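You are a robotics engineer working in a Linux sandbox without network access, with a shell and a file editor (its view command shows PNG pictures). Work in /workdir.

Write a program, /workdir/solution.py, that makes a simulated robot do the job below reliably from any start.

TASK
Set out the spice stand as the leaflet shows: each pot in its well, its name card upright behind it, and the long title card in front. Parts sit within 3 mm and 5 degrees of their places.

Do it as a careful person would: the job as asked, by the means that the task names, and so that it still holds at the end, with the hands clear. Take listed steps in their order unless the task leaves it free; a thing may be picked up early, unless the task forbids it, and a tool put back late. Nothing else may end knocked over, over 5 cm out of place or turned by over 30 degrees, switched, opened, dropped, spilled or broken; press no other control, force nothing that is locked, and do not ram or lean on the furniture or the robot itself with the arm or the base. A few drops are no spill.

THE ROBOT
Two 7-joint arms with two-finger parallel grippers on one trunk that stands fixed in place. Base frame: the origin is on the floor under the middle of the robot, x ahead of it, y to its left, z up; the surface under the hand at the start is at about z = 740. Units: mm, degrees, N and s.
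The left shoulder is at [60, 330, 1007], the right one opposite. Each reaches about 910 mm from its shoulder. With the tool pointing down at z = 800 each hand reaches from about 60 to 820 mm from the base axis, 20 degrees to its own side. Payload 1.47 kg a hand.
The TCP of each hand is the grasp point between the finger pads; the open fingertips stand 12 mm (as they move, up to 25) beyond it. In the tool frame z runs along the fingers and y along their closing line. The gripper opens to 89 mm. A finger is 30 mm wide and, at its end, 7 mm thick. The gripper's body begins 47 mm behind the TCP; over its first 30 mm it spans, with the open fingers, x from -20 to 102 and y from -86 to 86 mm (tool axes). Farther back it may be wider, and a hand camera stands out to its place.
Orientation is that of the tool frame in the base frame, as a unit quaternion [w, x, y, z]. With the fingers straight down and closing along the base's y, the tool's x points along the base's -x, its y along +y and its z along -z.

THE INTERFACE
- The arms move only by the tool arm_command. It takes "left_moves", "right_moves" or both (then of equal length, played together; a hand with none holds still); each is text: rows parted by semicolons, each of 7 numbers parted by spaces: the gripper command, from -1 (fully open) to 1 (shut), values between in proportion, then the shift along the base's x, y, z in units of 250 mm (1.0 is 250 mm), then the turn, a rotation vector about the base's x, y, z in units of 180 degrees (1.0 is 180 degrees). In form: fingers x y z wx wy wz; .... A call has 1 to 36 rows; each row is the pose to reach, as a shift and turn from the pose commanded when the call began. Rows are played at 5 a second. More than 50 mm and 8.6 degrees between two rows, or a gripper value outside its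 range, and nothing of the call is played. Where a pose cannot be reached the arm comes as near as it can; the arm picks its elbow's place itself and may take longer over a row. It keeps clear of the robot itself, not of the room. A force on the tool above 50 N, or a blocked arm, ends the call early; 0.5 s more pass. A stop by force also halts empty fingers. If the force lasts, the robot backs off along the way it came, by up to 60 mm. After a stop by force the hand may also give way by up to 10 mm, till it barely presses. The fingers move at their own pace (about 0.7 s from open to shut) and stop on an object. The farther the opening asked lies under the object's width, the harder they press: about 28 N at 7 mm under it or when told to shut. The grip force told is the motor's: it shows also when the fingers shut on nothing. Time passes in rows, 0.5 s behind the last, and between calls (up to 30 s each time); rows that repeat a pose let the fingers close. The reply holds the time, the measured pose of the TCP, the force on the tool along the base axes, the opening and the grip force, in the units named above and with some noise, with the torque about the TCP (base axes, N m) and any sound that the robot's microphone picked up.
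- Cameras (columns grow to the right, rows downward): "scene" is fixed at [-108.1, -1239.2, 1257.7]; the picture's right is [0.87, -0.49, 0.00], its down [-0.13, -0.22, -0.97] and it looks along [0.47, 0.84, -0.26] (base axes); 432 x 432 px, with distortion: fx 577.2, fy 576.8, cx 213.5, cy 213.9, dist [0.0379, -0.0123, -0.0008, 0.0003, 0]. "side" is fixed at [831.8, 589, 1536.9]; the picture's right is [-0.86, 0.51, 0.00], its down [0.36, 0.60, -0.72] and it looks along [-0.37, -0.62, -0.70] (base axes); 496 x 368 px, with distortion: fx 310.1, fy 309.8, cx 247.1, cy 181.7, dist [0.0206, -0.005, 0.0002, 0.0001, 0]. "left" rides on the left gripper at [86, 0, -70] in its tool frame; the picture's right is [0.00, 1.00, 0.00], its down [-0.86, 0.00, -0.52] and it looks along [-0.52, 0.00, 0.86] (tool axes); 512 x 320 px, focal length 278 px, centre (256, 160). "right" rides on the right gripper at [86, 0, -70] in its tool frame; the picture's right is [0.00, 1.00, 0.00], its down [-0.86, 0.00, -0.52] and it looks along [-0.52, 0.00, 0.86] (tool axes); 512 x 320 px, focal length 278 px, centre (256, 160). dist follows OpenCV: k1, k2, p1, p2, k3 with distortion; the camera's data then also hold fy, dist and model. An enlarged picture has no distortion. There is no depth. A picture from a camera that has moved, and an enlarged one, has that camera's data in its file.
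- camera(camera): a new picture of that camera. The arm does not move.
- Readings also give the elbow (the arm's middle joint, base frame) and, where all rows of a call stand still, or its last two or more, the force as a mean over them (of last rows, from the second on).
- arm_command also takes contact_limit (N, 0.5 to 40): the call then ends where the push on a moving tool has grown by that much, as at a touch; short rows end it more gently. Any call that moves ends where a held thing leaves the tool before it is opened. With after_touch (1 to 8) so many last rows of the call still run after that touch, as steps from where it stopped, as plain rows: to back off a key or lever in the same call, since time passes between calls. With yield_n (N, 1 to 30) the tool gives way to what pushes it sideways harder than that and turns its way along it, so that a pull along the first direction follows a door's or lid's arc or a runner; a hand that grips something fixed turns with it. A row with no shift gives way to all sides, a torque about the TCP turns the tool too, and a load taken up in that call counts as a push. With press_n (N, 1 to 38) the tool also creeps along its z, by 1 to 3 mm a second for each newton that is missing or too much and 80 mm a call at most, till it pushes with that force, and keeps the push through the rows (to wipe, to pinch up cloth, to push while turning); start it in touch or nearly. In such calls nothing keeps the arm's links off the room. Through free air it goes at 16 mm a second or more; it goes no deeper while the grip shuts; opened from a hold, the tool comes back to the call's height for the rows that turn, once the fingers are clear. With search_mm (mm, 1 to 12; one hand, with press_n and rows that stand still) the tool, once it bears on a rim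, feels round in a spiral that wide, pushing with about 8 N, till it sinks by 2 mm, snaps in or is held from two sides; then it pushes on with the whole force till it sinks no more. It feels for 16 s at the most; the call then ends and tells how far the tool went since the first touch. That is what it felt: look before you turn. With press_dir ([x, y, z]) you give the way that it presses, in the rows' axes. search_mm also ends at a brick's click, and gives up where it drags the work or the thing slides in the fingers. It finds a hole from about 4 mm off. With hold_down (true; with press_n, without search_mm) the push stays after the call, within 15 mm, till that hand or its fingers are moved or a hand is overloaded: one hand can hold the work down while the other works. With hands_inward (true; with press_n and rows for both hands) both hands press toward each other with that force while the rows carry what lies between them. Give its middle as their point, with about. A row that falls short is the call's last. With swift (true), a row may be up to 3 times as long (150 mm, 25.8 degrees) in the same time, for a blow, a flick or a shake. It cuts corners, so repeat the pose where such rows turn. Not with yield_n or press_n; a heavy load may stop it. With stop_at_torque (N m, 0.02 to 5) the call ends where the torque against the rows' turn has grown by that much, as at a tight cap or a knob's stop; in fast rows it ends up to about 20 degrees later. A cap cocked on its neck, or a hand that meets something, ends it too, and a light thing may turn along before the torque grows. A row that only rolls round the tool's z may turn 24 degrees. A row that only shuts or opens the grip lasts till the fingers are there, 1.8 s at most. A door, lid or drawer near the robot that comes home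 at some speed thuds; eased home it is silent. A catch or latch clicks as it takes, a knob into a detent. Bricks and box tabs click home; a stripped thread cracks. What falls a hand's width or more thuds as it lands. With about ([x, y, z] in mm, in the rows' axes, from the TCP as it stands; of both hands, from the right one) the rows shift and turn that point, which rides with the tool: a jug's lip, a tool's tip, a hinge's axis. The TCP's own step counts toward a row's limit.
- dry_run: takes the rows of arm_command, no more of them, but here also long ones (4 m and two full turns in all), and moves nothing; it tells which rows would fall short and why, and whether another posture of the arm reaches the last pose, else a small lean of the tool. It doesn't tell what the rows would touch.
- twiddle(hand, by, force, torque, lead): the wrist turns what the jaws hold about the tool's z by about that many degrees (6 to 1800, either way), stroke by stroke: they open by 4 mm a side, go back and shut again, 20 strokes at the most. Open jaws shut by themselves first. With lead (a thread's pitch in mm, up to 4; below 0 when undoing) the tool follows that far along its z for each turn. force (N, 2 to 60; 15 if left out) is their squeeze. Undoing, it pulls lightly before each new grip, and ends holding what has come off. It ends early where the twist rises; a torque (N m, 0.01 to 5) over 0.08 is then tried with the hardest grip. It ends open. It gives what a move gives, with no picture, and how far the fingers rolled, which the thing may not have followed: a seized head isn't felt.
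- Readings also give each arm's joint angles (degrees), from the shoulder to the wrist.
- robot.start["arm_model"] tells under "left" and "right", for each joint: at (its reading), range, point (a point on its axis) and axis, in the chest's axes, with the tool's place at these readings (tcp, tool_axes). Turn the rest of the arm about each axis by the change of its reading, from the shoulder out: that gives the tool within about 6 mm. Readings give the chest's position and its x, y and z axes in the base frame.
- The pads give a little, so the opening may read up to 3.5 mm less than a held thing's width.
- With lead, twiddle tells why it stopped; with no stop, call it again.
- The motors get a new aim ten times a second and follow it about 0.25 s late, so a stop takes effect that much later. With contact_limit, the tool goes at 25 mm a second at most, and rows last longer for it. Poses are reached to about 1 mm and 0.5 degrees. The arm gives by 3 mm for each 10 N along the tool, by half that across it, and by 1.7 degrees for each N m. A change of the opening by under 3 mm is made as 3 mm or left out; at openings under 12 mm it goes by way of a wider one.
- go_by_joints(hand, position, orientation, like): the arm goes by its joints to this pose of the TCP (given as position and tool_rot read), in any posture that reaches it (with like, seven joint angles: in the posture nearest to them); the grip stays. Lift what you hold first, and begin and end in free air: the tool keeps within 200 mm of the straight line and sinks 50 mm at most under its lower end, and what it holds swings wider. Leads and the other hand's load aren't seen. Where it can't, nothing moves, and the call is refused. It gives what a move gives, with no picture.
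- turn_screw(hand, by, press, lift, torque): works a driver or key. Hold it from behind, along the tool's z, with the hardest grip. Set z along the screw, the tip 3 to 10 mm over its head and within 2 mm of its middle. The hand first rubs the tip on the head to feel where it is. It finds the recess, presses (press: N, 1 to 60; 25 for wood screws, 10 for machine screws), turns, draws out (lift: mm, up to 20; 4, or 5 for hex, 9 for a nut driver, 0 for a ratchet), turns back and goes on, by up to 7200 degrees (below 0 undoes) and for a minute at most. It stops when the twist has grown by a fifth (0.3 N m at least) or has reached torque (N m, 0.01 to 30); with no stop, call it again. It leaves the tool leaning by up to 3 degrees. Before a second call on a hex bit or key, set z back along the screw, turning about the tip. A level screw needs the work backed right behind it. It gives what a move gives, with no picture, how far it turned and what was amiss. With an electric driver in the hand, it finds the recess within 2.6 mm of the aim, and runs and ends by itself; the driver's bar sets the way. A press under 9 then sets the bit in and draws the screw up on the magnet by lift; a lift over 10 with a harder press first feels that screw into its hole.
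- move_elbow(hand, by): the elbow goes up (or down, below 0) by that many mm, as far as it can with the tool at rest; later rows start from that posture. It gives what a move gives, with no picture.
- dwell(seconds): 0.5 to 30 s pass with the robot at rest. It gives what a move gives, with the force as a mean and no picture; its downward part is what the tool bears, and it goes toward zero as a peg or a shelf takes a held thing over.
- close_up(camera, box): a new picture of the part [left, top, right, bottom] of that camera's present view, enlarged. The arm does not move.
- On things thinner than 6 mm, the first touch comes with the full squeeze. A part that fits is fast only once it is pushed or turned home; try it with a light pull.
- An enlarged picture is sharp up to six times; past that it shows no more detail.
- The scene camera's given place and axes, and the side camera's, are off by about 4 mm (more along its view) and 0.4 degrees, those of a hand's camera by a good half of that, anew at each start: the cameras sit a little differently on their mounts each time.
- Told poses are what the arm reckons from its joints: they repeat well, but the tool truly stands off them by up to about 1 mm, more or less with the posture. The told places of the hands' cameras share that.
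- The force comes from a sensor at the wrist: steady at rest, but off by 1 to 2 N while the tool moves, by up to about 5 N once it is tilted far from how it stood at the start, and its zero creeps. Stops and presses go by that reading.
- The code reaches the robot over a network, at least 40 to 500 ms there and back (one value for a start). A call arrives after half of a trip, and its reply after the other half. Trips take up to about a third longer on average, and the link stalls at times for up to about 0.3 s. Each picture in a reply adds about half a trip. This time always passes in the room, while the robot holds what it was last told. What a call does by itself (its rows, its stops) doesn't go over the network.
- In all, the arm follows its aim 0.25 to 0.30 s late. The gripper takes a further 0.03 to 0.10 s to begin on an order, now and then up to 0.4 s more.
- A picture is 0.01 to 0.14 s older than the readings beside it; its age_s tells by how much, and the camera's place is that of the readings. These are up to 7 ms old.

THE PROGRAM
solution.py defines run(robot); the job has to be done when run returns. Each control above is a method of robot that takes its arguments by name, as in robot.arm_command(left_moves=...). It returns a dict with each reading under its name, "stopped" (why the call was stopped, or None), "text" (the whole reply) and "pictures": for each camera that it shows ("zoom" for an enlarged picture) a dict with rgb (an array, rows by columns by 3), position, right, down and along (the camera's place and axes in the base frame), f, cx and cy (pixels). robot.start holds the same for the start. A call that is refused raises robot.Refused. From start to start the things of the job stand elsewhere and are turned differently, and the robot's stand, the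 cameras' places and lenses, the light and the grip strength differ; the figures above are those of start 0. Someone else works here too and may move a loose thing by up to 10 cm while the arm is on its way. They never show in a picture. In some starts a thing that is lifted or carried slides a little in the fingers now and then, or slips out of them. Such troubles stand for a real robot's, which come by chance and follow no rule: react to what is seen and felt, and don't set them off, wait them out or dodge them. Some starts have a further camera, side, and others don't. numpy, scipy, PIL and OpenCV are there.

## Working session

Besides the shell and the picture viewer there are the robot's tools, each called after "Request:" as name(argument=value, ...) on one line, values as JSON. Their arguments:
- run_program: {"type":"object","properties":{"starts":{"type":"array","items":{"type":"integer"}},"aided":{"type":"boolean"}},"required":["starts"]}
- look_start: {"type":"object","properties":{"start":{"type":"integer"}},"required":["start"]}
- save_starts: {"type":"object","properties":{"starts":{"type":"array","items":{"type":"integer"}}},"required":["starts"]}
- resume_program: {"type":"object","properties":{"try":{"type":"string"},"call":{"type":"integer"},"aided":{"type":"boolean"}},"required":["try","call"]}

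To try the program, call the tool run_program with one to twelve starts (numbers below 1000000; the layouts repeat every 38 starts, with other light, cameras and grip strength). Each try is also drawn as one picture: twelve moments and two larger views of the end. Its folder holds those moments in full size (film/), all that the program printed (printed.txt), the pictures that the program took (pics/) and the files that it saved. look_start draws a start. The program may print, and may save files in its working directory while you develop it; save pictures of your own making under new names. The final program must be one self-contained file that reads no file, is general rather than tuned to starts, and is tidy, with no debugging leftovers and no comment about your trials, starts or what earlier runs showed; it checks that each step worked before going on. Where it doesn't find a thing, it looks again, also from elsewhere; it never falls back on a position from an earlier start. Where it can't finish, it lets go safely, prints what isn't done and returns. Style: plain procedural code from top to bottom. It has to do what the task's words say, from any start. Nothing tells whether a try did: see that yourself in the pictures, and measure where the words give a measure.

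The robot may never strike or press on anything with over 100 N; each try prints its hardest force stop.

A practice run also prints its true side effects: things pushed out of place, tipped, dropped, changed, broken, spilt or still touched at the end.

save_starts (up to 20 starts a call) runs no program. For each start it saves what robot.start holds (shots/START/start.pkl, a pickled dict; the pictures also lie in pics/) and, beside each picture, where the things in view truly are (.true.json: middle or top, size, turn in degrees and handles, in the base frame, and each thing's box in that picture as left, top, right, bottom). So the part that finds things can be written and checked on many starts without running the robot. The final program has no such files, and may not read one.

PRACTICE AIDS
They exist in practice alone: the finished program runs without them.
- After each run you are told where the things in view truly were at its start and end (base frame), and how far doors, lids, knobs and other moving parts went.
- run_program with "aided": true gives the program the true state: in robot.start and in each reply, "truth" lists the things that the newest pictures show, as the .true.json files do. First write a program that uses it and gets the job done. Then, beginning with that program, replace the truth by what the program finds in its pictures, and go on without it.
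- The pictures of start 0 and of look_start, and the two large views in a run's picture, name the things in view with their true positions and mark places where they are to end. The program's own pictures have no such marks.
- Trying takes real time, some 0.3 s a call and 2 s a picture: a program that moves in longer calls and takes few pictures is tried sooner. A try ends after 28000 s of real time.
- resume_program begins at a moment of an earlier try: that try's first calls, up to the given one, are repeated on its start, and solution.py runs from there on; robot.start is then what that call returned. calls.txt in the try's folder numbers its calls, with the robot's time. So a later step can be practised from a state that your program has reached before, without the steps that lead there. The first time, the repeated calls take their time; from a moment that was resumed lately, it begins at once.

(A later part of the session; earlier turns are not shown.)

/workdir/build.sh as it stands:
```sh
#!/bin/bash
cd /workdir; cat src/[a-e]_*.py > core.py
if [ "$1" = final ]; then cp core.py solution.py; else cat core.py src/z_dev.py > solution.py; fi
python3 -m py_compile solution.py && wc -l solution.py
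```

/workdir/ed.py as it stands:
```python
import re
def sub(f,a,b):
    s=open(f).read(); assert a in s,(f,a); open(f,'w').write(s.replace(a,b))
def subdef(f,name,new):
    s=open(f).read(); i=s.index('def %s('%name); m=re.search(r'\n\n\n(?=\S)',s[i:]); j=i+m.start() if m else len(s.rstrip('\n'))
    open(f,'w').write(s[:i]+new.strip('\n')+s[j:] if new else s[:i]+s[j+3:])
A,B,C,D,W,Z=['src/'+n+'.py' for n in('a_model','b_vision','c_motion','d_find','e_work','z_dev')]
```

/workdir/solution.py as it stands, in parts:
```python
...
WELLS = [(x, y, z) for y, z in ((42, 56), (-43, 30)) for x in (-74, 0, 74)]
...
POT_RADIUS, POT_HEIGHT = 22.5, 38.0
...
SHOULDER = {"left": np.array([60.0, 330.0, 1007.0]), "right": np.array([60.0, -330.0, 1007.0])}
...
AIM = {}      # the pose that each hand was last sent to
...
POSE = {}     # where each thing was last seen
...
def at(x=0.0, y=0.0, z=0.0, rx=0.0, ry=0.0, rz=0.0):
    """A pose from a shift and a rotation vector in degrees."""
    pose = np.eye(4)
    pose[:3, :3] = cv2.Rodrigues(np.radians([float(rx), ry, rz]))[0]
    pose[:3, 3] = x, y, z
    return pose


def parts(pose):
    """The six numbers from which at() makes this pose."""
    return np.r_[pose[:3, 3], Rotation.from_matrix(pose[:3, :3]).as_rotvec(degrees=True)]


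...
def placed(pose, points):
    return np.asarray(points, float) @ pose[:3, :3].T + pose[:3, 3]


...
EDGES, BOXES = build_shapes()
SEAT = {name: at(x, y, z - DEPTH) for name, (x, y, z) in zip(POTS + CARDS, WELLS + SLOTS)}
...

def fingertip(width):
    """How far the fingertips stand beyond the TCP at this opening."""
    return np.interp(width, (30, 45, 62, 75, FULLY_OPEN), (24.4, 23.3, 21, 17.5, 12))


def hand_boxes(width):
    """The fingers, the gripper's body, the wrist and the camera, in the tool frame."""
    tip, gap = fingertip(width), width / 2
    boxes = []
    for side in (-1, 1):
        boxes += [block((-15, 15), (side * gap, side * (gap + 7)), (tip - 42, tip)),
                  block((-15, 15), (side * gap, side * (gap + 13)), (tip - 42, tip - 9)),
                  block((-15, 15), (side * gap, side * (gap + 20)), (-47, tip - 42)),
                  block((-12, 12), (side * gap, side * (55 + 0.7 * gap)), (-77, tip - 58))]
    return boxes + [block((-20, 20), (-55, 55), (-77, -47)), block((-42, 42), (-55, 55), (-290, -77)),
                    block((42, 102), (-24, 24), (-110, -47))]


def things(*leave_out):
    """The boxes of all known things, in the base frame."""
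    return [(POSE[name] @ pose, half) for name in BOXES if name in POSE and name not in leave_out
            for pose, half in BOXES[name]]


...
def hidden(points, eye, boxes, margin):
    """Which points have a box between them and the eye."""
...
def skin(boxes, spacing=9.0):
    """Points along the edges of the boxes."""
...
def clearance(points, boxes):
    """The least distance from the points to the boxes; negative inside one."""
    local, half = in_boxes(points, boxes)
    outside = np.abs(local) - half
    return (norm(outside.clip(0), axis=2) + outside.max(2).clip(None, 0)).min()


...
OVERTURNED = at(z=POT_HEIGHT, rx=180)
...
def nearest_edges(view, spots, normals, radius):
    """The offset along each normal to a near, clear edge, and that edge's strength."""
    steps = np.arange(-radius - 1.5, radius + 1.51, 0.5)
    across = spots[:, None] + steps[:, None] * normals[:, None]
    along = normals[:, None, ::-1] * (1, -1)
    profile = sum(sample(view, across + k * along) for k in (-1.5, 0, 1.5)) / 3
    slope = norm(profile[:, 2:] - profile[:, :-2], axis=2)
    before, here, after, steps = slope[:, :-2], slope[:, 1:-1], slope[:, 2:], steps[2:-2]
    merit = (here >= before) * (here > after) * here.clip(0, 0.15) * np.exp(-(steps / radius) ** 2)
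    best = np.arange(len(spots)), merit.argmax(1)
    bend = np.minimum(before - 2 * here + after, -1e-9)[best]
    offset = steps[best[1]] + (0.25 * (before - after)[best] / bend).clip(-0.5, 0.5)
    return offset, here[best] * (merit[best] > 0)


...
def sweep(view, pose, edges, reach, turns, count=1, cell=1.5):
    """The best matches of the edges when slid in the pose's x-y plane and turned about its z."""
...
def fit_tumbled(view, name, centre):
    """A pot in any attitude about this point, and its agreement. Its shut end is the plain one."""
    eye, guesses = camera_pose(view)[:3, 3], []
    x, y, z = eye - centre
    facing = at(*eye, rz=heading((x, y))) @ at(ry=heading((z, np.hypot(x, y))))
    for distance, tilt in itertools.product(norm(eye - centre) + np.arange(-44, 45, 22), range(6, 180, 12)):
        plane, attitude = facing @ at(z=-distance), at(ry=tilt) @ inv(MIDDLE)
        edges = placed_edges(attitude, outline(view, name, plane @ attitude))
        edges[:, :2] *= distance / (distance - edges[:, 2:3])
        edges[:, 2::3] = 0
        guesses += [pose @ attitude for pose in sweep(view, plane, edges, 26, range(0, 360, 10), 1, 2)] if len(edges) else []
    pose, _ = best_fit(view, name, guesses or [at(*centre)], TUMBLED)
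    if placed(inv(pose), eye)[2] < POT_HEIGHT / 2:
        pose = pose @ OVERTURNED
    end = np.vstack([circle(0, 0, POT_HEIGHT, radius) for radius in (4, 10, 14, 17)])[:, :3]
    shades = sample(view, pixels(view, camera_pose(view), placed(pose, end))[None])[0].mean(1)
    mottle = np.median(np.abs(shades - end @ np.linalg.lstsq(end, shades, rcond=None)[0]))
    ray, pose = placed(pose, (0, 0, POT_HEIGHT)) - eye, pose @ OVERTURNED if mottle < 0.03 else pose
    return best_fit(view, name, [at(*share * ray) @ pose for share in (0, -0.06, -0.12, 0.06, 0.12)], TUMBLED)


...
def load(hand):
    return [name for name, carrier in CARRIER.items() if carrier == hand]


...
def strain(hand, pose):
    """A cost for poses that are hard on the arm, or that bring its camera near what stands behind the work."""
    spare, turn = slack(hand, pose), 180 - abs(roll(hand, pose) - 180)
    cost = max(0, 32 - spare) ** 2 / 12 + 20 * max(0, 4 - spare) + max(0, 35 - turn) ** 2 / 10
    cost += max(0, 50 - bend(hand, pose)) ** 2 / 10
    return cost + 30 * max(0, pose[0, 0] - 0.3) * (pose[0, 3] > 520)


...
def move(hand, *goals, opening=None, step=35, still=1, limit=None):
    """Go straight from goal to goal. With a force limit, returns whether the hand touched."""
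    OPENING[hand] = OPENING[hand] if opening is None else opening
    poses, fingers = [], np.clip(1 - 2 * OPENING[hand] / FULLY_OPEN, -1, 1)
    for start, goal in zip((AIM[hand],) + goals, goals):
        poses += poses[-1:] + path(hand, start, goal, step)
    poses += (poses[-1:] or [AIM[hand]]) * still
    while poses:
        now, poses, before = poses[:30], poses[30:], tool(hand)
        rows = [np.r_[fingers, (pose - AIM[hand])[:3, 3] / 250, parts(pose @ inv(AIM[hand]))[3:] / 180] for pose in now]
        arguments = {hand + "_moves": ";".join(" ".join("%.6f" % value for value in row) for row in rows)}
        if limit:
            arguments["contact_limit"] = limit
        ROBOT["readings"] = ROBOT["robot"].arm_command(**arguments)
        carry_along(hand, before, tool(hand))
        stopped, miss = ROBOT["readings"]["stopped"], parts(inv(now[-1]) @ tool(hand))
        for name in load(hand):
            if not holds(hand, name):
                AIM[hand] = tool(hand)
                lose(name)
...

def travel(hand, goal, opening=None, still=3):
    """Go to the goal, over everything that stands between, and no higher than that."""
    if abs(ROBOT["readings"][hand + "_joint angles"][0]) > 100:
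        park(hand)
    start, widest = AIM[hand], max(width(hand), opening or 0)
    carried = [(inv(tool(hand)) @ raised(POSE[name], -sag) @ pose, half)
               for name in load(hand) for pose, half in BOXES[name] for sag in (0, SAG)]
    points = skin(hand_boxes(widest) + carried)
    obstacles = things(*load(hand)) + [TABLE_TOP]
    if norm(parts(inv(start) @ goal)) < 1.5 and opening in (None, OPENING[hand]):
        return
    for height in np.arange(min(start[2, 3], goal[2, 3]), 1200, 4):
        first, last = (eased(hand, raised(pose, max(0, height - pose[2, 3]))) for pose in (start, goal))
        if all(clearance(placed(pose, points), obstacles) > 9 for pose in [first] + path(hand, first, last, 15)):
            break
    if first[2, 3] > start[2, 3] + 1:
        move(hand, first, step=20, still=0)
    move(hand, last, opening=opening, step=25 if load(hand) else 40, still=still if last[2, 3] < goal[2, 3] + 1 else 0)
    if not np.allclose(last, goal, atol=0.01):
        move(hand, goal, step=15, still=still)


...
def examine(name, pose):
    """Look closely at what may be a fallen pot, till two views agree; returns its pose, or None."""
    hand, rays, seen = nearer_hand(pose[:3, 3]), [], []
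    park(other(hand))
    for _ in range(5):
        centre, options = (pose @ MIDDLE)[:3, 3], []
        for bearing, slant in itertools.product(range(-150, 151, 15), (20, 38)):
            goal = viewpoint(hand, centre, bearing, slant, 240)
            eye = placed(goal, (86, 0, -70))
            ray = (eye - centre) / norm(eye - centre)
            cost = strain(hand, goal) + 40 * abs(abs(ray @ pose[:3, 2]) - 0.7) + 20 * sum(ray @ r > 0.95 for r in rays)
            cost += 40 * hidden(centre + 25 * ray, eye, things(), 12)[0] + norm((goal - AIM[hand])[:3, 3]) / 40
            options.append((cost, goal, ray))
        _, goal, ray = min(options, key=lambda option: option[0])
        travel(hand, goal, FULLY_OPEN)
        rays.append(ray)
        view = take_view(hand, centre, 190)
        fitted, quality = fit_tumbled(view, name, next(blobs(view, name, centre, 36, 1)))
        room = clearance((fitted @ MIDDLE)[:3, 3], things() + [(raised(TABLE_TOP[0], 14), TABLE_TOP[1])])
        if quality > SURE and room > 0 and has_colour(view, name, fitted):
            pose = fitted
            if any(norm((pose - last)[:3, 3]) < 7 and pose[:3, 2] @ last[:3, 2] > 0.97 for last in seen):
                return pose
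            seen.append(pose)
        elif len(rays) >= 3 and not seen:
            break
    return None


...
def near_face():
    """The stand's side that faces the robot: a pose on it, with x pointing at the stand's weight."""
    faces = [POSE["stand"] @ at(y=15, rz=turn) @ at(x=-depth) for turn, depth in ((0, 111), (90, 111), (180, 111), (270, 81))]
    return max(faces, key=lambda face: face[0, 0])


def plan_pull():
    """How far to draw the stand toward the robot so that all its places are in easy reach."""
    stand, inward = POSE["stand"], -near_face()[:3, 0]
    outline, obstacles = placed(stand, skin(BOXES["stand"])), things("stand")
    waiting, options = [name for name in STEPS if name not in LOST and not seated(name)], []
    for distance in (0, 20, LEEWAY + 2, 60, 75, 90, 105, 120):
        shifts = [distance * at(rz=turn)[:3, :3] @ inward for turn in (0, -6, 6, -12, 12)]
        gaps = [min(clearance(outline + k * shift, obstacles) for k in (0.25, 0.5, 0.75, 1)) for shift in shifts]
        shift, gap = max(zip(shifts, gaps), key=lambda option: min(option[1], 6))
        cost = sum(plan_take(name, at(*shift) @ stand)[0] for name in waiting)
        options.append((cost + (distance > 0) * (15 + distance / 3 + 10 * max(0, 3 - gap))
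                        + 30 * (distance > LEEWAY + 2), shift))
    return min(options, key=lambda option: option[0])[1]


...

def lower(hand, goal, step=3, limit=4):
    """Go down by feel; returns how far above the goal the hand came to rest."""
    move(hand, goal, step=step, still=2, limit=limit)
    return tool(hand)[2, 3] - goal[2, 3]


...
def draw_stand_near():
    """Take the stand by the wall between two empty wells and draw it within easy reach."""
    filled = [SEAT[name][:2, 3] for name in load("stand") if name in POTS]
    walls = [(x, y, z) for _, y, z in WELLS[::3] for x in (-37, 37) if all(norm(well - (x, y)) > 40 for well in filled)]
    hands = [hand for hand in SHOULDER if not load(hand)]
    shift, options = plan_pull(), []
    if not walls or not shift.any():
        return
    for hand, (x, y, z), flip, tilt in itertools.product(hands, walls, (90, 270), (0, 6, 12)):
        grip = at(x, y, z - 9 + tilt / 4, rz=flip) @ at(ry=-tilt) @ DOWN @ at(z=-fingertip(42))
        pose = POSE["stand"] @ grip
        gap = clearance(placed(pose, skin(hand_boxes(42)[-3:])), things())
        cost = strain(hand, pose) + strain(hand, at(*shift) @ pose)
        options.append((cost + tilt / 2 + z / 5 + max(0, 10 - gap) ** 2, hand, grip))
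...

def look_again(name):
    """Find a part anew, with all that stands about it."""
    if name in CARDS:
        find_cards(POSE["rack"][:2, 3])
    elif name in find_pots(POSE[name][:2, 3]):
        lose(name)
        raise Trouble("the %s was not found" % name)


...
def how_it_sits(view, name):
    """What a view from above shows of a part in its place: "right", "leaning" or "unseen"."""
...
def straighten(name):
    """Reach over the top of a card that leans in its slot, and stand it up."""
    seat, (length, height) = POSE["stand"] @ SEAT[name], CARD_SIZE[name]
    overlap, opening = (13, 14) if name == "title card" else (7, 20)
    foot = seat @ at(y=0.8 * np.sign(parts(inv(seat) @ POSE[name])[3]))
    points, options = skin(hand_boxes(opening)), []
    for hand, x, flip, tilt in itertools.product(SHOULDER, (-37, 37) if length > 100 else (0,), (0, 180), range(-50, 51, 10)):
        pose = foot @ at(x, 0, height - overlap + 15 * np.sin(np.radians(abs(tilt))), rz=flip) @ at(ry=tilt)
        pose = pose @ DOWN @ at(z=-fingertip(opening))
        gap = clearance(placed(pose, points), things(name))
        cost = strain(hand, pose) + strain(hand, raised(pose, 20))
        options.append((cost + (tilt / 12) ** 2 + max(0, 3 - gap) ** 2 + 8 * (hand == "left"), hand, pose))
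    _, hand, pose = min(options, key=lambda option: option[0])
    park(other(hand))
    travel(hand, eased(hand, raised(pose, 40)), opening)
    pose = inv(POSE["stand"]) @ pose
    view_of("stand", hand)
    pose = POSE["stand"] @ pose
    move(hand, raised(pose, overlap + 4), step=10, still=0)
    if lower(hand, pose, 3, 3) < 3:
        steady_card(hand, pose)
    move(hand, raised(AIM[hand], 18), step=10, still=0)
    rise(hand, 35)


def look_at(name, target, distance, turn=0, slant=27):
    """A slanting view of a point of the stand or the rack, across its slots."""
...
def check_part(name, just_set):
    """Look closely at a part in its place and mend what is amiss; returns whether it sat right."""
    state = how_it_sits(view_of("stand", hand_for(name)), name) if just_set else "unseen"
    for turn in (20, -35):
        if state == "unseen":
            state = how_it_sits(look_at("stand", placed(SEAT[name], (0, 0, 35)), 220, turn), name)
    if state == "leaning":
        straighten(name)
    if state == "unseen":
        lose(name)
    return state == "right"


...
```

```bash
cd /workdir && cat > p9.py <<'E'
from ed import *
sub(B,'''        guesses += [pose @ attitude for pose in sweep(view, plane, edges, 26, range(0, 360, 10), 1, 2)] if len(edges) else []
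''','''        if len(edges):
            guesses += [pose @ attitude for pose in sweep(view, plane, edges, 26, range(0, 360, 10), 1, 2)]
''')
sub(B,'''    bend = np.minimum(before - 2 * here + after, -1e-9)[best]
    offset = steps[best[1]] + (0.25 * (before - after)[best] / bend).clip(-0.5, 0.5)''','''    curve = np.minimum(before - 2 * here + after, -1e-9)[best]
    offset = steps[best[1]] + (0.25 * (before - after)[best] / curve).clip(-0.5, 0.5)''')
sub(B,'''    ray, pose = placed(pose, (0, 0, POT_HEIGHT)) - eye, pose @ OVERTURNED if mottle < 0.03 else pose
''','''    ray = placed(pose, (0, 0, POT_HEIGHT)) - eye
    if mottle < 0.03:
        pose = pose @ OVERTURNED
''')
sub(C,'''        rows = [np.r_[fingers, (pose - AIM[hand])[:3, 3] / 250, parts(pose @ inv(AIM[hand]))[3:] / 180] for pose in now]
''','''        rows = [np.r_[fingers, (pose - AIM[hand])[:3, 3] / 250, parts(pose @ inv(AIM[hand]))[3:] / 180]
                for pose in now]
''')
sub(C,'''    move(hand, last, opening=opening, step=25 if load(hand) else 40, still=still if last[2, 3] < goal[2, 3] + 1 else 0)
''','''    arrives = last[2, 3] < goal[2, 3] + 1
    move(hand, last, opening=opening, step=25 if load(hand) else 40, still=3 if arrives else 0)
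''')
sub(C,"def travel(hand, goal, opening=None, still=3):","def travel(hand, goal, opening=None):")
sub(C,"        move(hand, goal, step=15, still=still)","        move(hand, goal, step=15, still=3)")
sub(D,'''            cost = strain(hand, goal) + 40 * abs(abs(ray @ pose[:3, 2]) - 0.7) + 20 * sum(ray @ r > 0.95 for r in rays)
            cost += 40 * hidden(centre + 25 * ray, eye, things(), 12)[0] + norm((goal - AIM[hand])[:3, 3]) / 40
''','''            cost = strain(hand, goal) + norm((goal - AIM[hand])[:3, 3]) / 40
            cost += 40 * abs(abs(ray @ pose[:3, 2]) - 0.7) + 20 * sum(ray @ used > 0.95 for used in rays)
            cost += 40 * hidden(centre + 25 * ray, eye, things(), 12)[0]
''')
sub(W,'''    faces = [POSE["stand"] @ at(y=15, rz=turn) @ at(x=-depth) for turn, depth in ((0, 111), (90, 111), (180, 111), (270, 81))]
''','''    faces = [POSE["stand"] @ at(y=15, rz=turn) @ at(x=-depth)
             for turn, depth in ((0, 111), (90, 111), (180, 111), (270, 81))]
''')
sub(W,'''    walls = [(x, y, z) for _, y, z in WELLS[::3] for x in (-37, 37) if all(norm(well - (x, y)) > 40 for well in filled)]
''','''    walls = [(x, y, z) for _, y, z in WELLS[::3] for x in (-37, 37)
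             if all(norm(well - (x, y)) > 40 for well in filled)]
''')
sub(W,'''    points, options = skin(hand_boxes(opening)), []
    for hand, x, flip, tilt in itertools.product(SHOULDER, (-37, 37) if length > 100 else (0,), (0, 180), range(-50, 51, 10)):
''','''    points, places, options = skin(hand_boxes(opening)), (-37, 37) if length > 100 else (0,), []
    for hand, x, flip, tilt in itertools.product(SHOULDER, places, (0, 180), range(-50, 51, 10)):
''')
sub(W,'''    outline, obstacles = placed(stand, skin(BOXES["stand"])), things("stand")''','''    points, obstacles = placed(stand, skin(BOXES["stand"])), things("stand")''')
sub(W,"clearance(outline + k * shift","clearance(points + k * shift")
sub(A,'''def fingertip(width):''','''def fingertip(opening):''')
sub(A,"np.interp(width, (30","np.interp(opening, (30")
sub(A,"def hand_boxes(width):","def hand_boxes(opening):")
sub(A,"tip, gap = fingertip(width), width / 2","tip, gap = fingertip(opening), opening / 2")
sub(W,'''def lower(hand, goal''','''def lower(hand, goal''')
sub(W,'''def look_again(name):''','''def look_again(name):''')
E
python3 p9.py; grep -n "travel(.*still" src/*.py; ./build.sh final; awk 'length>118' solution.py | wc -l; grep -n -i -E "trial|start [0-9]|debug|truth|todo" solution.py; sed -n '/^def seat_part/,/^def how_it_sits/p;/^def recover_pot/,$p' solution.py
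```

```text
1469 solution.py
0
def seat_part(name):
    """Bring the held part over its place, set it in and let go."""
    hand = hand_for(name)
    post_other_hand(name)
    _, seat = plan_seat(name, POSE["stand"], inv(POSE[name]) @ tool(hand), things(name))
    travel(hand, eased(hand, seating(name, seat, HOVER)))
    for _ in range(6):
        expected = seating(name, seat, 0)
        if not measure_held(name):
            break
        change = parts(inv(expected) @ seating(name, seat, 0))
        if norm(change[:3]) > 6 or norm(change[3:]) > 4:
            travel(hand, eased(hand, seating(name, seat, HOVER)))
            continue
        move(hand, seating(name, seat, DEPTH + 6), step=8)
        goal = seating(name, seat, 0.3)
        short = lower(hand, goal, 2.5)
        if 3 < short < DEPTH - 4:
            short = lower(hand, goal, 1.5, 7)
        if short < 5:
            resting = tool(hand)
            let_go(name)
            POSE[name], CARRIER[name] = POSE["stand"] @ seat, "stand"
            if name in CARDS:
                steady_card(hand, resting)
            move(hand, raised(AIM[hand], 28), step=10, still=0)
            rise(hand, 40)
            return
        move(hand, eased(hand, raised(AIM[hand], HOVER - short)), step=8, still=3)
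    if name in POTS:
        put_down(hand, name)
    raise Trouble("the %s could not be seated as it lay in the fingers" % name)


def how_it_sits(view, name):
def recover_pot(name):
    """Find a pot that has gone missing, and bring it to where it can be taken again."""
    for _ in range(6):
        if name in CARRIER:
            withdraw(CARRIER[name])
        lose(name)
        pose = POSE[name] = find_fallen(name)
        upright = pose[2, 2] > 0.99
        if upright and norm((pose - POSE["stand"] @ SEAT[name])[:3, 3]) < 5:
            POSE[name], CARRIER[name] = POSE["stand"] @ SEAT[name], "stand"
            return
        if upright and abs(pose[2, 3] - floor_under(pose)) < 5:
            POSE[name] = at(*pose[:2, 3], floor_under(pose))
            return
        right_pot(name)
    raise Trouble("the %s could not be stood up" % name)


def recover_card(name):
    """Find a card that has dropped into its own slot or a free one of the rack, straight or askew."""
    find_cards(POSE["rack"][:2, 3])
    slots = [("stand", SEAT[name])]
    for (x, y, _), shape in zip(RACK_SLOTS, CARDS):
        filled = any(norm(placed(POSE["rack"], (x, y, BOARD)) - POSE[card][:3, 3]) < 20 for card in load("rack"))
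        if CARD_SIZE[shape] == CARD_SIZE[name] and not filled:
            slots.append(("rack", at(x, y, BOARD)))
    slots.sort(key=lambda entry: norm((POSE[entry[0]] @ entry[1] - LOST[name])[:2, 3]))
    for (carrier, slot), turn in itertools.product(slots[:2], (15, -25)):
        view = look_at(carrier, placed(slot, (0, 0, 35)), 260, turn, 48)
        guesses = [POSE[carrier] @ slot @ at(rx=lean) for lean in (0, -6, 6, -12, 12)]
        pose, quality = fit_askew(view, name, guesses, (5, 0.5, 5, 2, 5, 1))
        if quality > SURE and has_colour(view, name, pose):
            POSE[name], CARRIER[name] = pose, carrier
            return
    raise Trouble("the %s does not stand in a slot" % name)


def set_part(name):
    """Get a part into its place from wherever it is; returns whether there was anything to do."""
    for attempt in range(5):
        if name in LOST:
            (recover_pot if name in POTS else recover_card)(name)
            del LOST[name]
        to_set = not seated(name)
        if to_set:
            if name not in load(hand_for(name)):
                take(name)
            seat_part(name)
        if check_part(name, to_set):
            return to_set or attempt > 0
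    raise Trouble("the %s does not sit right" % name)


def inspect():
    """Look the whole stand over; returns the parts that are not seen to sit right."""
    view = look_at("stand", (0, 0, 60), 300)
    return [name for name in STEPS if how_it_sits(view, name) != "right"]


def regroup():
    """After any trouble: lift the hands clear, and find the stand again."""
    for hand in ("right", "left"):
        park(hand)
    if "stand" in POSE:
        find_stand("right" if load("left") else "left", POSE["stand"][:2, 3])


def persist(step, *arguments):
    """Do a step; after trouble, regroup and try again."""
    for attempt in range(5):
        try:
            if attempt:
                regroup()
                if step is set_part:
                    draw_stand_near()
            return step(*arguments)
        except (Trouble, ROBOT["robot"].Refused) as trouble:
            print("Trouble: %s." % trouble)
    raise Trouble("the trouble does not go away")


def survey():
    """Find the stand, the pots and the cards."""
    for hand in SHOULDER:
        park(hand)
    calibrate("left", (650, 20))
    x, y = POSE["stand"][:2, 3]
    if find_pots((x, y + 245)):
        raise Trouble("the pots were not all found")
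    calibrate("right", (x, y))
    find_cards((x, y - 270))


def finish():
    """Put the stand back and look it over, till there is nothing left to mend."""
    for _ in range(4):
        persist(push_stand_back)
        if not any([persist(set_part, name) for name in persist(inspect)]):
            return
    raise Trouble("the parts do not stay right")


def withdraw(hand):
    """Put down what a hand still holds, and take the hand out of the way."""
    for name in load(hand):
        put_down(hand, name)
    park(hand)


def run(robot):
    ROBOT.update(robot=robot, readings=robot.start)
    for hand in SHOULDER:
        AIM[hand], OPENING[hand], MOUNT[hand] = tool(hand), FULLY_OPEN, at()
    try:
        persist(survey)
        persist(draw_stand_near)
        for name in STEPS:
            persist(set_part, name)
        finish()
        print("The spice stand is set out.")
    except Trouble as trouble:
        print("Not finished: %s." % trouble)
        print("Not in place:", ", ".join(name for name in STEPS if not seated(name)) or "nothing")
    for hand in ("right", "left"):
        try:
            withdraw(hand)
        except (Trouble, robot.Refused) as trouble:
            print("The %s hand is not clear: %s." % (hand, trouble))
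```

```bash
cd /workdir && for c in salt pepper sumac title; do echo -n "$c: "; cat runs/036_*/log.txt runs/045_*/log.txt runs/048_*/log.txt | grep -B1 -E "SITS v[0-9]+ $c card.*tilt 0" | grep "fit v" | awk '{print $NF}' | sort | head -14 | tr '\n' ' '; echo; done; for d in runs/036_* runs/045_* runs/048_*; do n=$(grep -c -E "SITS v[0-9]+ salt card" $d/log.txt); if [ $n -gt 3 ]; then echo $d $(grep -B1 -E "SITS v[0-9]+ salt card" $d/log.txt | grep -v "^--" | awk '/fit v/{printf "%s:%s ",$3,$NF} /SITS/{printf "%s, ",$6}'); fi; done
```

```text
salt: 0.44 0.45 0.45 0.49 0.51 0.52 0.53 0.54 0.55 0.56 0.57 0.59 0.59 0.59 
pepper: 0.70 0.71 0.73 0.73 0.73 0.74 0.74 0.75 0.76 0.76 0.77 0.78 0.78 0.78 
sumac: 0.74 0.76 0.78 0.78 0.80 0.81 0.81 0.82 0.82 0.82 0.82 0.83 0.83 0.83 
title: 0.82 0.82 0.83 0.83 0.84 0.84 0.85 0.85 0.85 0.85 0.86 0.86 0.86 0.87 
runs/036_start33 v25:0.92 right, v64:0.66 right, v68:0.74 leaning, v69:0.75 right,
runs/045_start23 v42:0.84 right, v93:0.52 leaning, v94:0.62 right, v100:0.54 right,
```

```bash
cd /workdir && python3 - <<'E'
from ed import *
sub(W,'''    for turn in (20, -35):
        if state == "unseen":
            state = how_it_sits(look_at("stand", placed(SEAT[name], (0, 0, 35)), 220, turn), name)
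''','''    for distance, turn, slant in ((220, 20, 27), (220, -35, 27), (250, 0, 45)):
        if state == "unseen":
            state = how_it_sits(look_at("stand", placed(SEAT[name], (0, 0, 35)), distance, turn, slant), name)
''')
E
./build.sh final; rm -rf src_v3; cp -r src src_v3; cp solution.py final_1.py
cat > judge.py <<'E'
"""python3 judge.py < text of run_program reply: offsets of the parts from their seats, from the true end places"""
import re,sys,numpy as np
X={'salt':-74,'pepper':0,'sumac':74,'paprika':-74,'turmeric':0,'oregano':74}
def judge(line):
    T={m[0].strip():(np.array([float(v) for v in m[1].split(',')]),float(m[2])) for m in re.findall(r'([a-z ]+) middle \[([^\]]*)\], turned (-?[\d.]+)',line)}
    s,yaw=T['spice stand']; names=[];P=[];Q=[]
    for k,x in X.items():
        back=k in('salt','pepper','sumac')
        names+=[k+' pot',k+' name card']; Q+=[(x,42 if back else -43,802 if back else 776),(x,81 if back else -4,816 if back else 790)]
    names.append('long title card'); Q.append((0,-87,765))
    a=np.radians(yaw); R=np.array([[np.cos(a),-np.sin(a)],[np.sin(a),np.cos(a)]])
    e={n:np.r_[(T[n][0][:2]-s[:2])@R-q[:2],T[n][0][2]-q[2]] for n,q in zip(names,Q) if n in T}
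    w=max(e,key=lambda n:np.linalg.norm(e[n]))
    turn=max(abs((T[n][1]-yaw+180)%360-180) for n in names if 'card' in n and n in T)
    return 'missing %s worst %s %s %.1f mm; card turn %.0f'%([n for n in names if n not in T],w,e[w].round(1),np.linalg.norm(e[w]),turn)
if __name__=='__main__':
    for l in sys.stdin:
        if 'at the end' in l: print(judge(l))
E
ls runs/048_start100 | grep -v "^v[0-9]"
```

```text
1469 solution.py
calls.txt
film
film.png
log.txt
pics
printed.txt
solution.py
```

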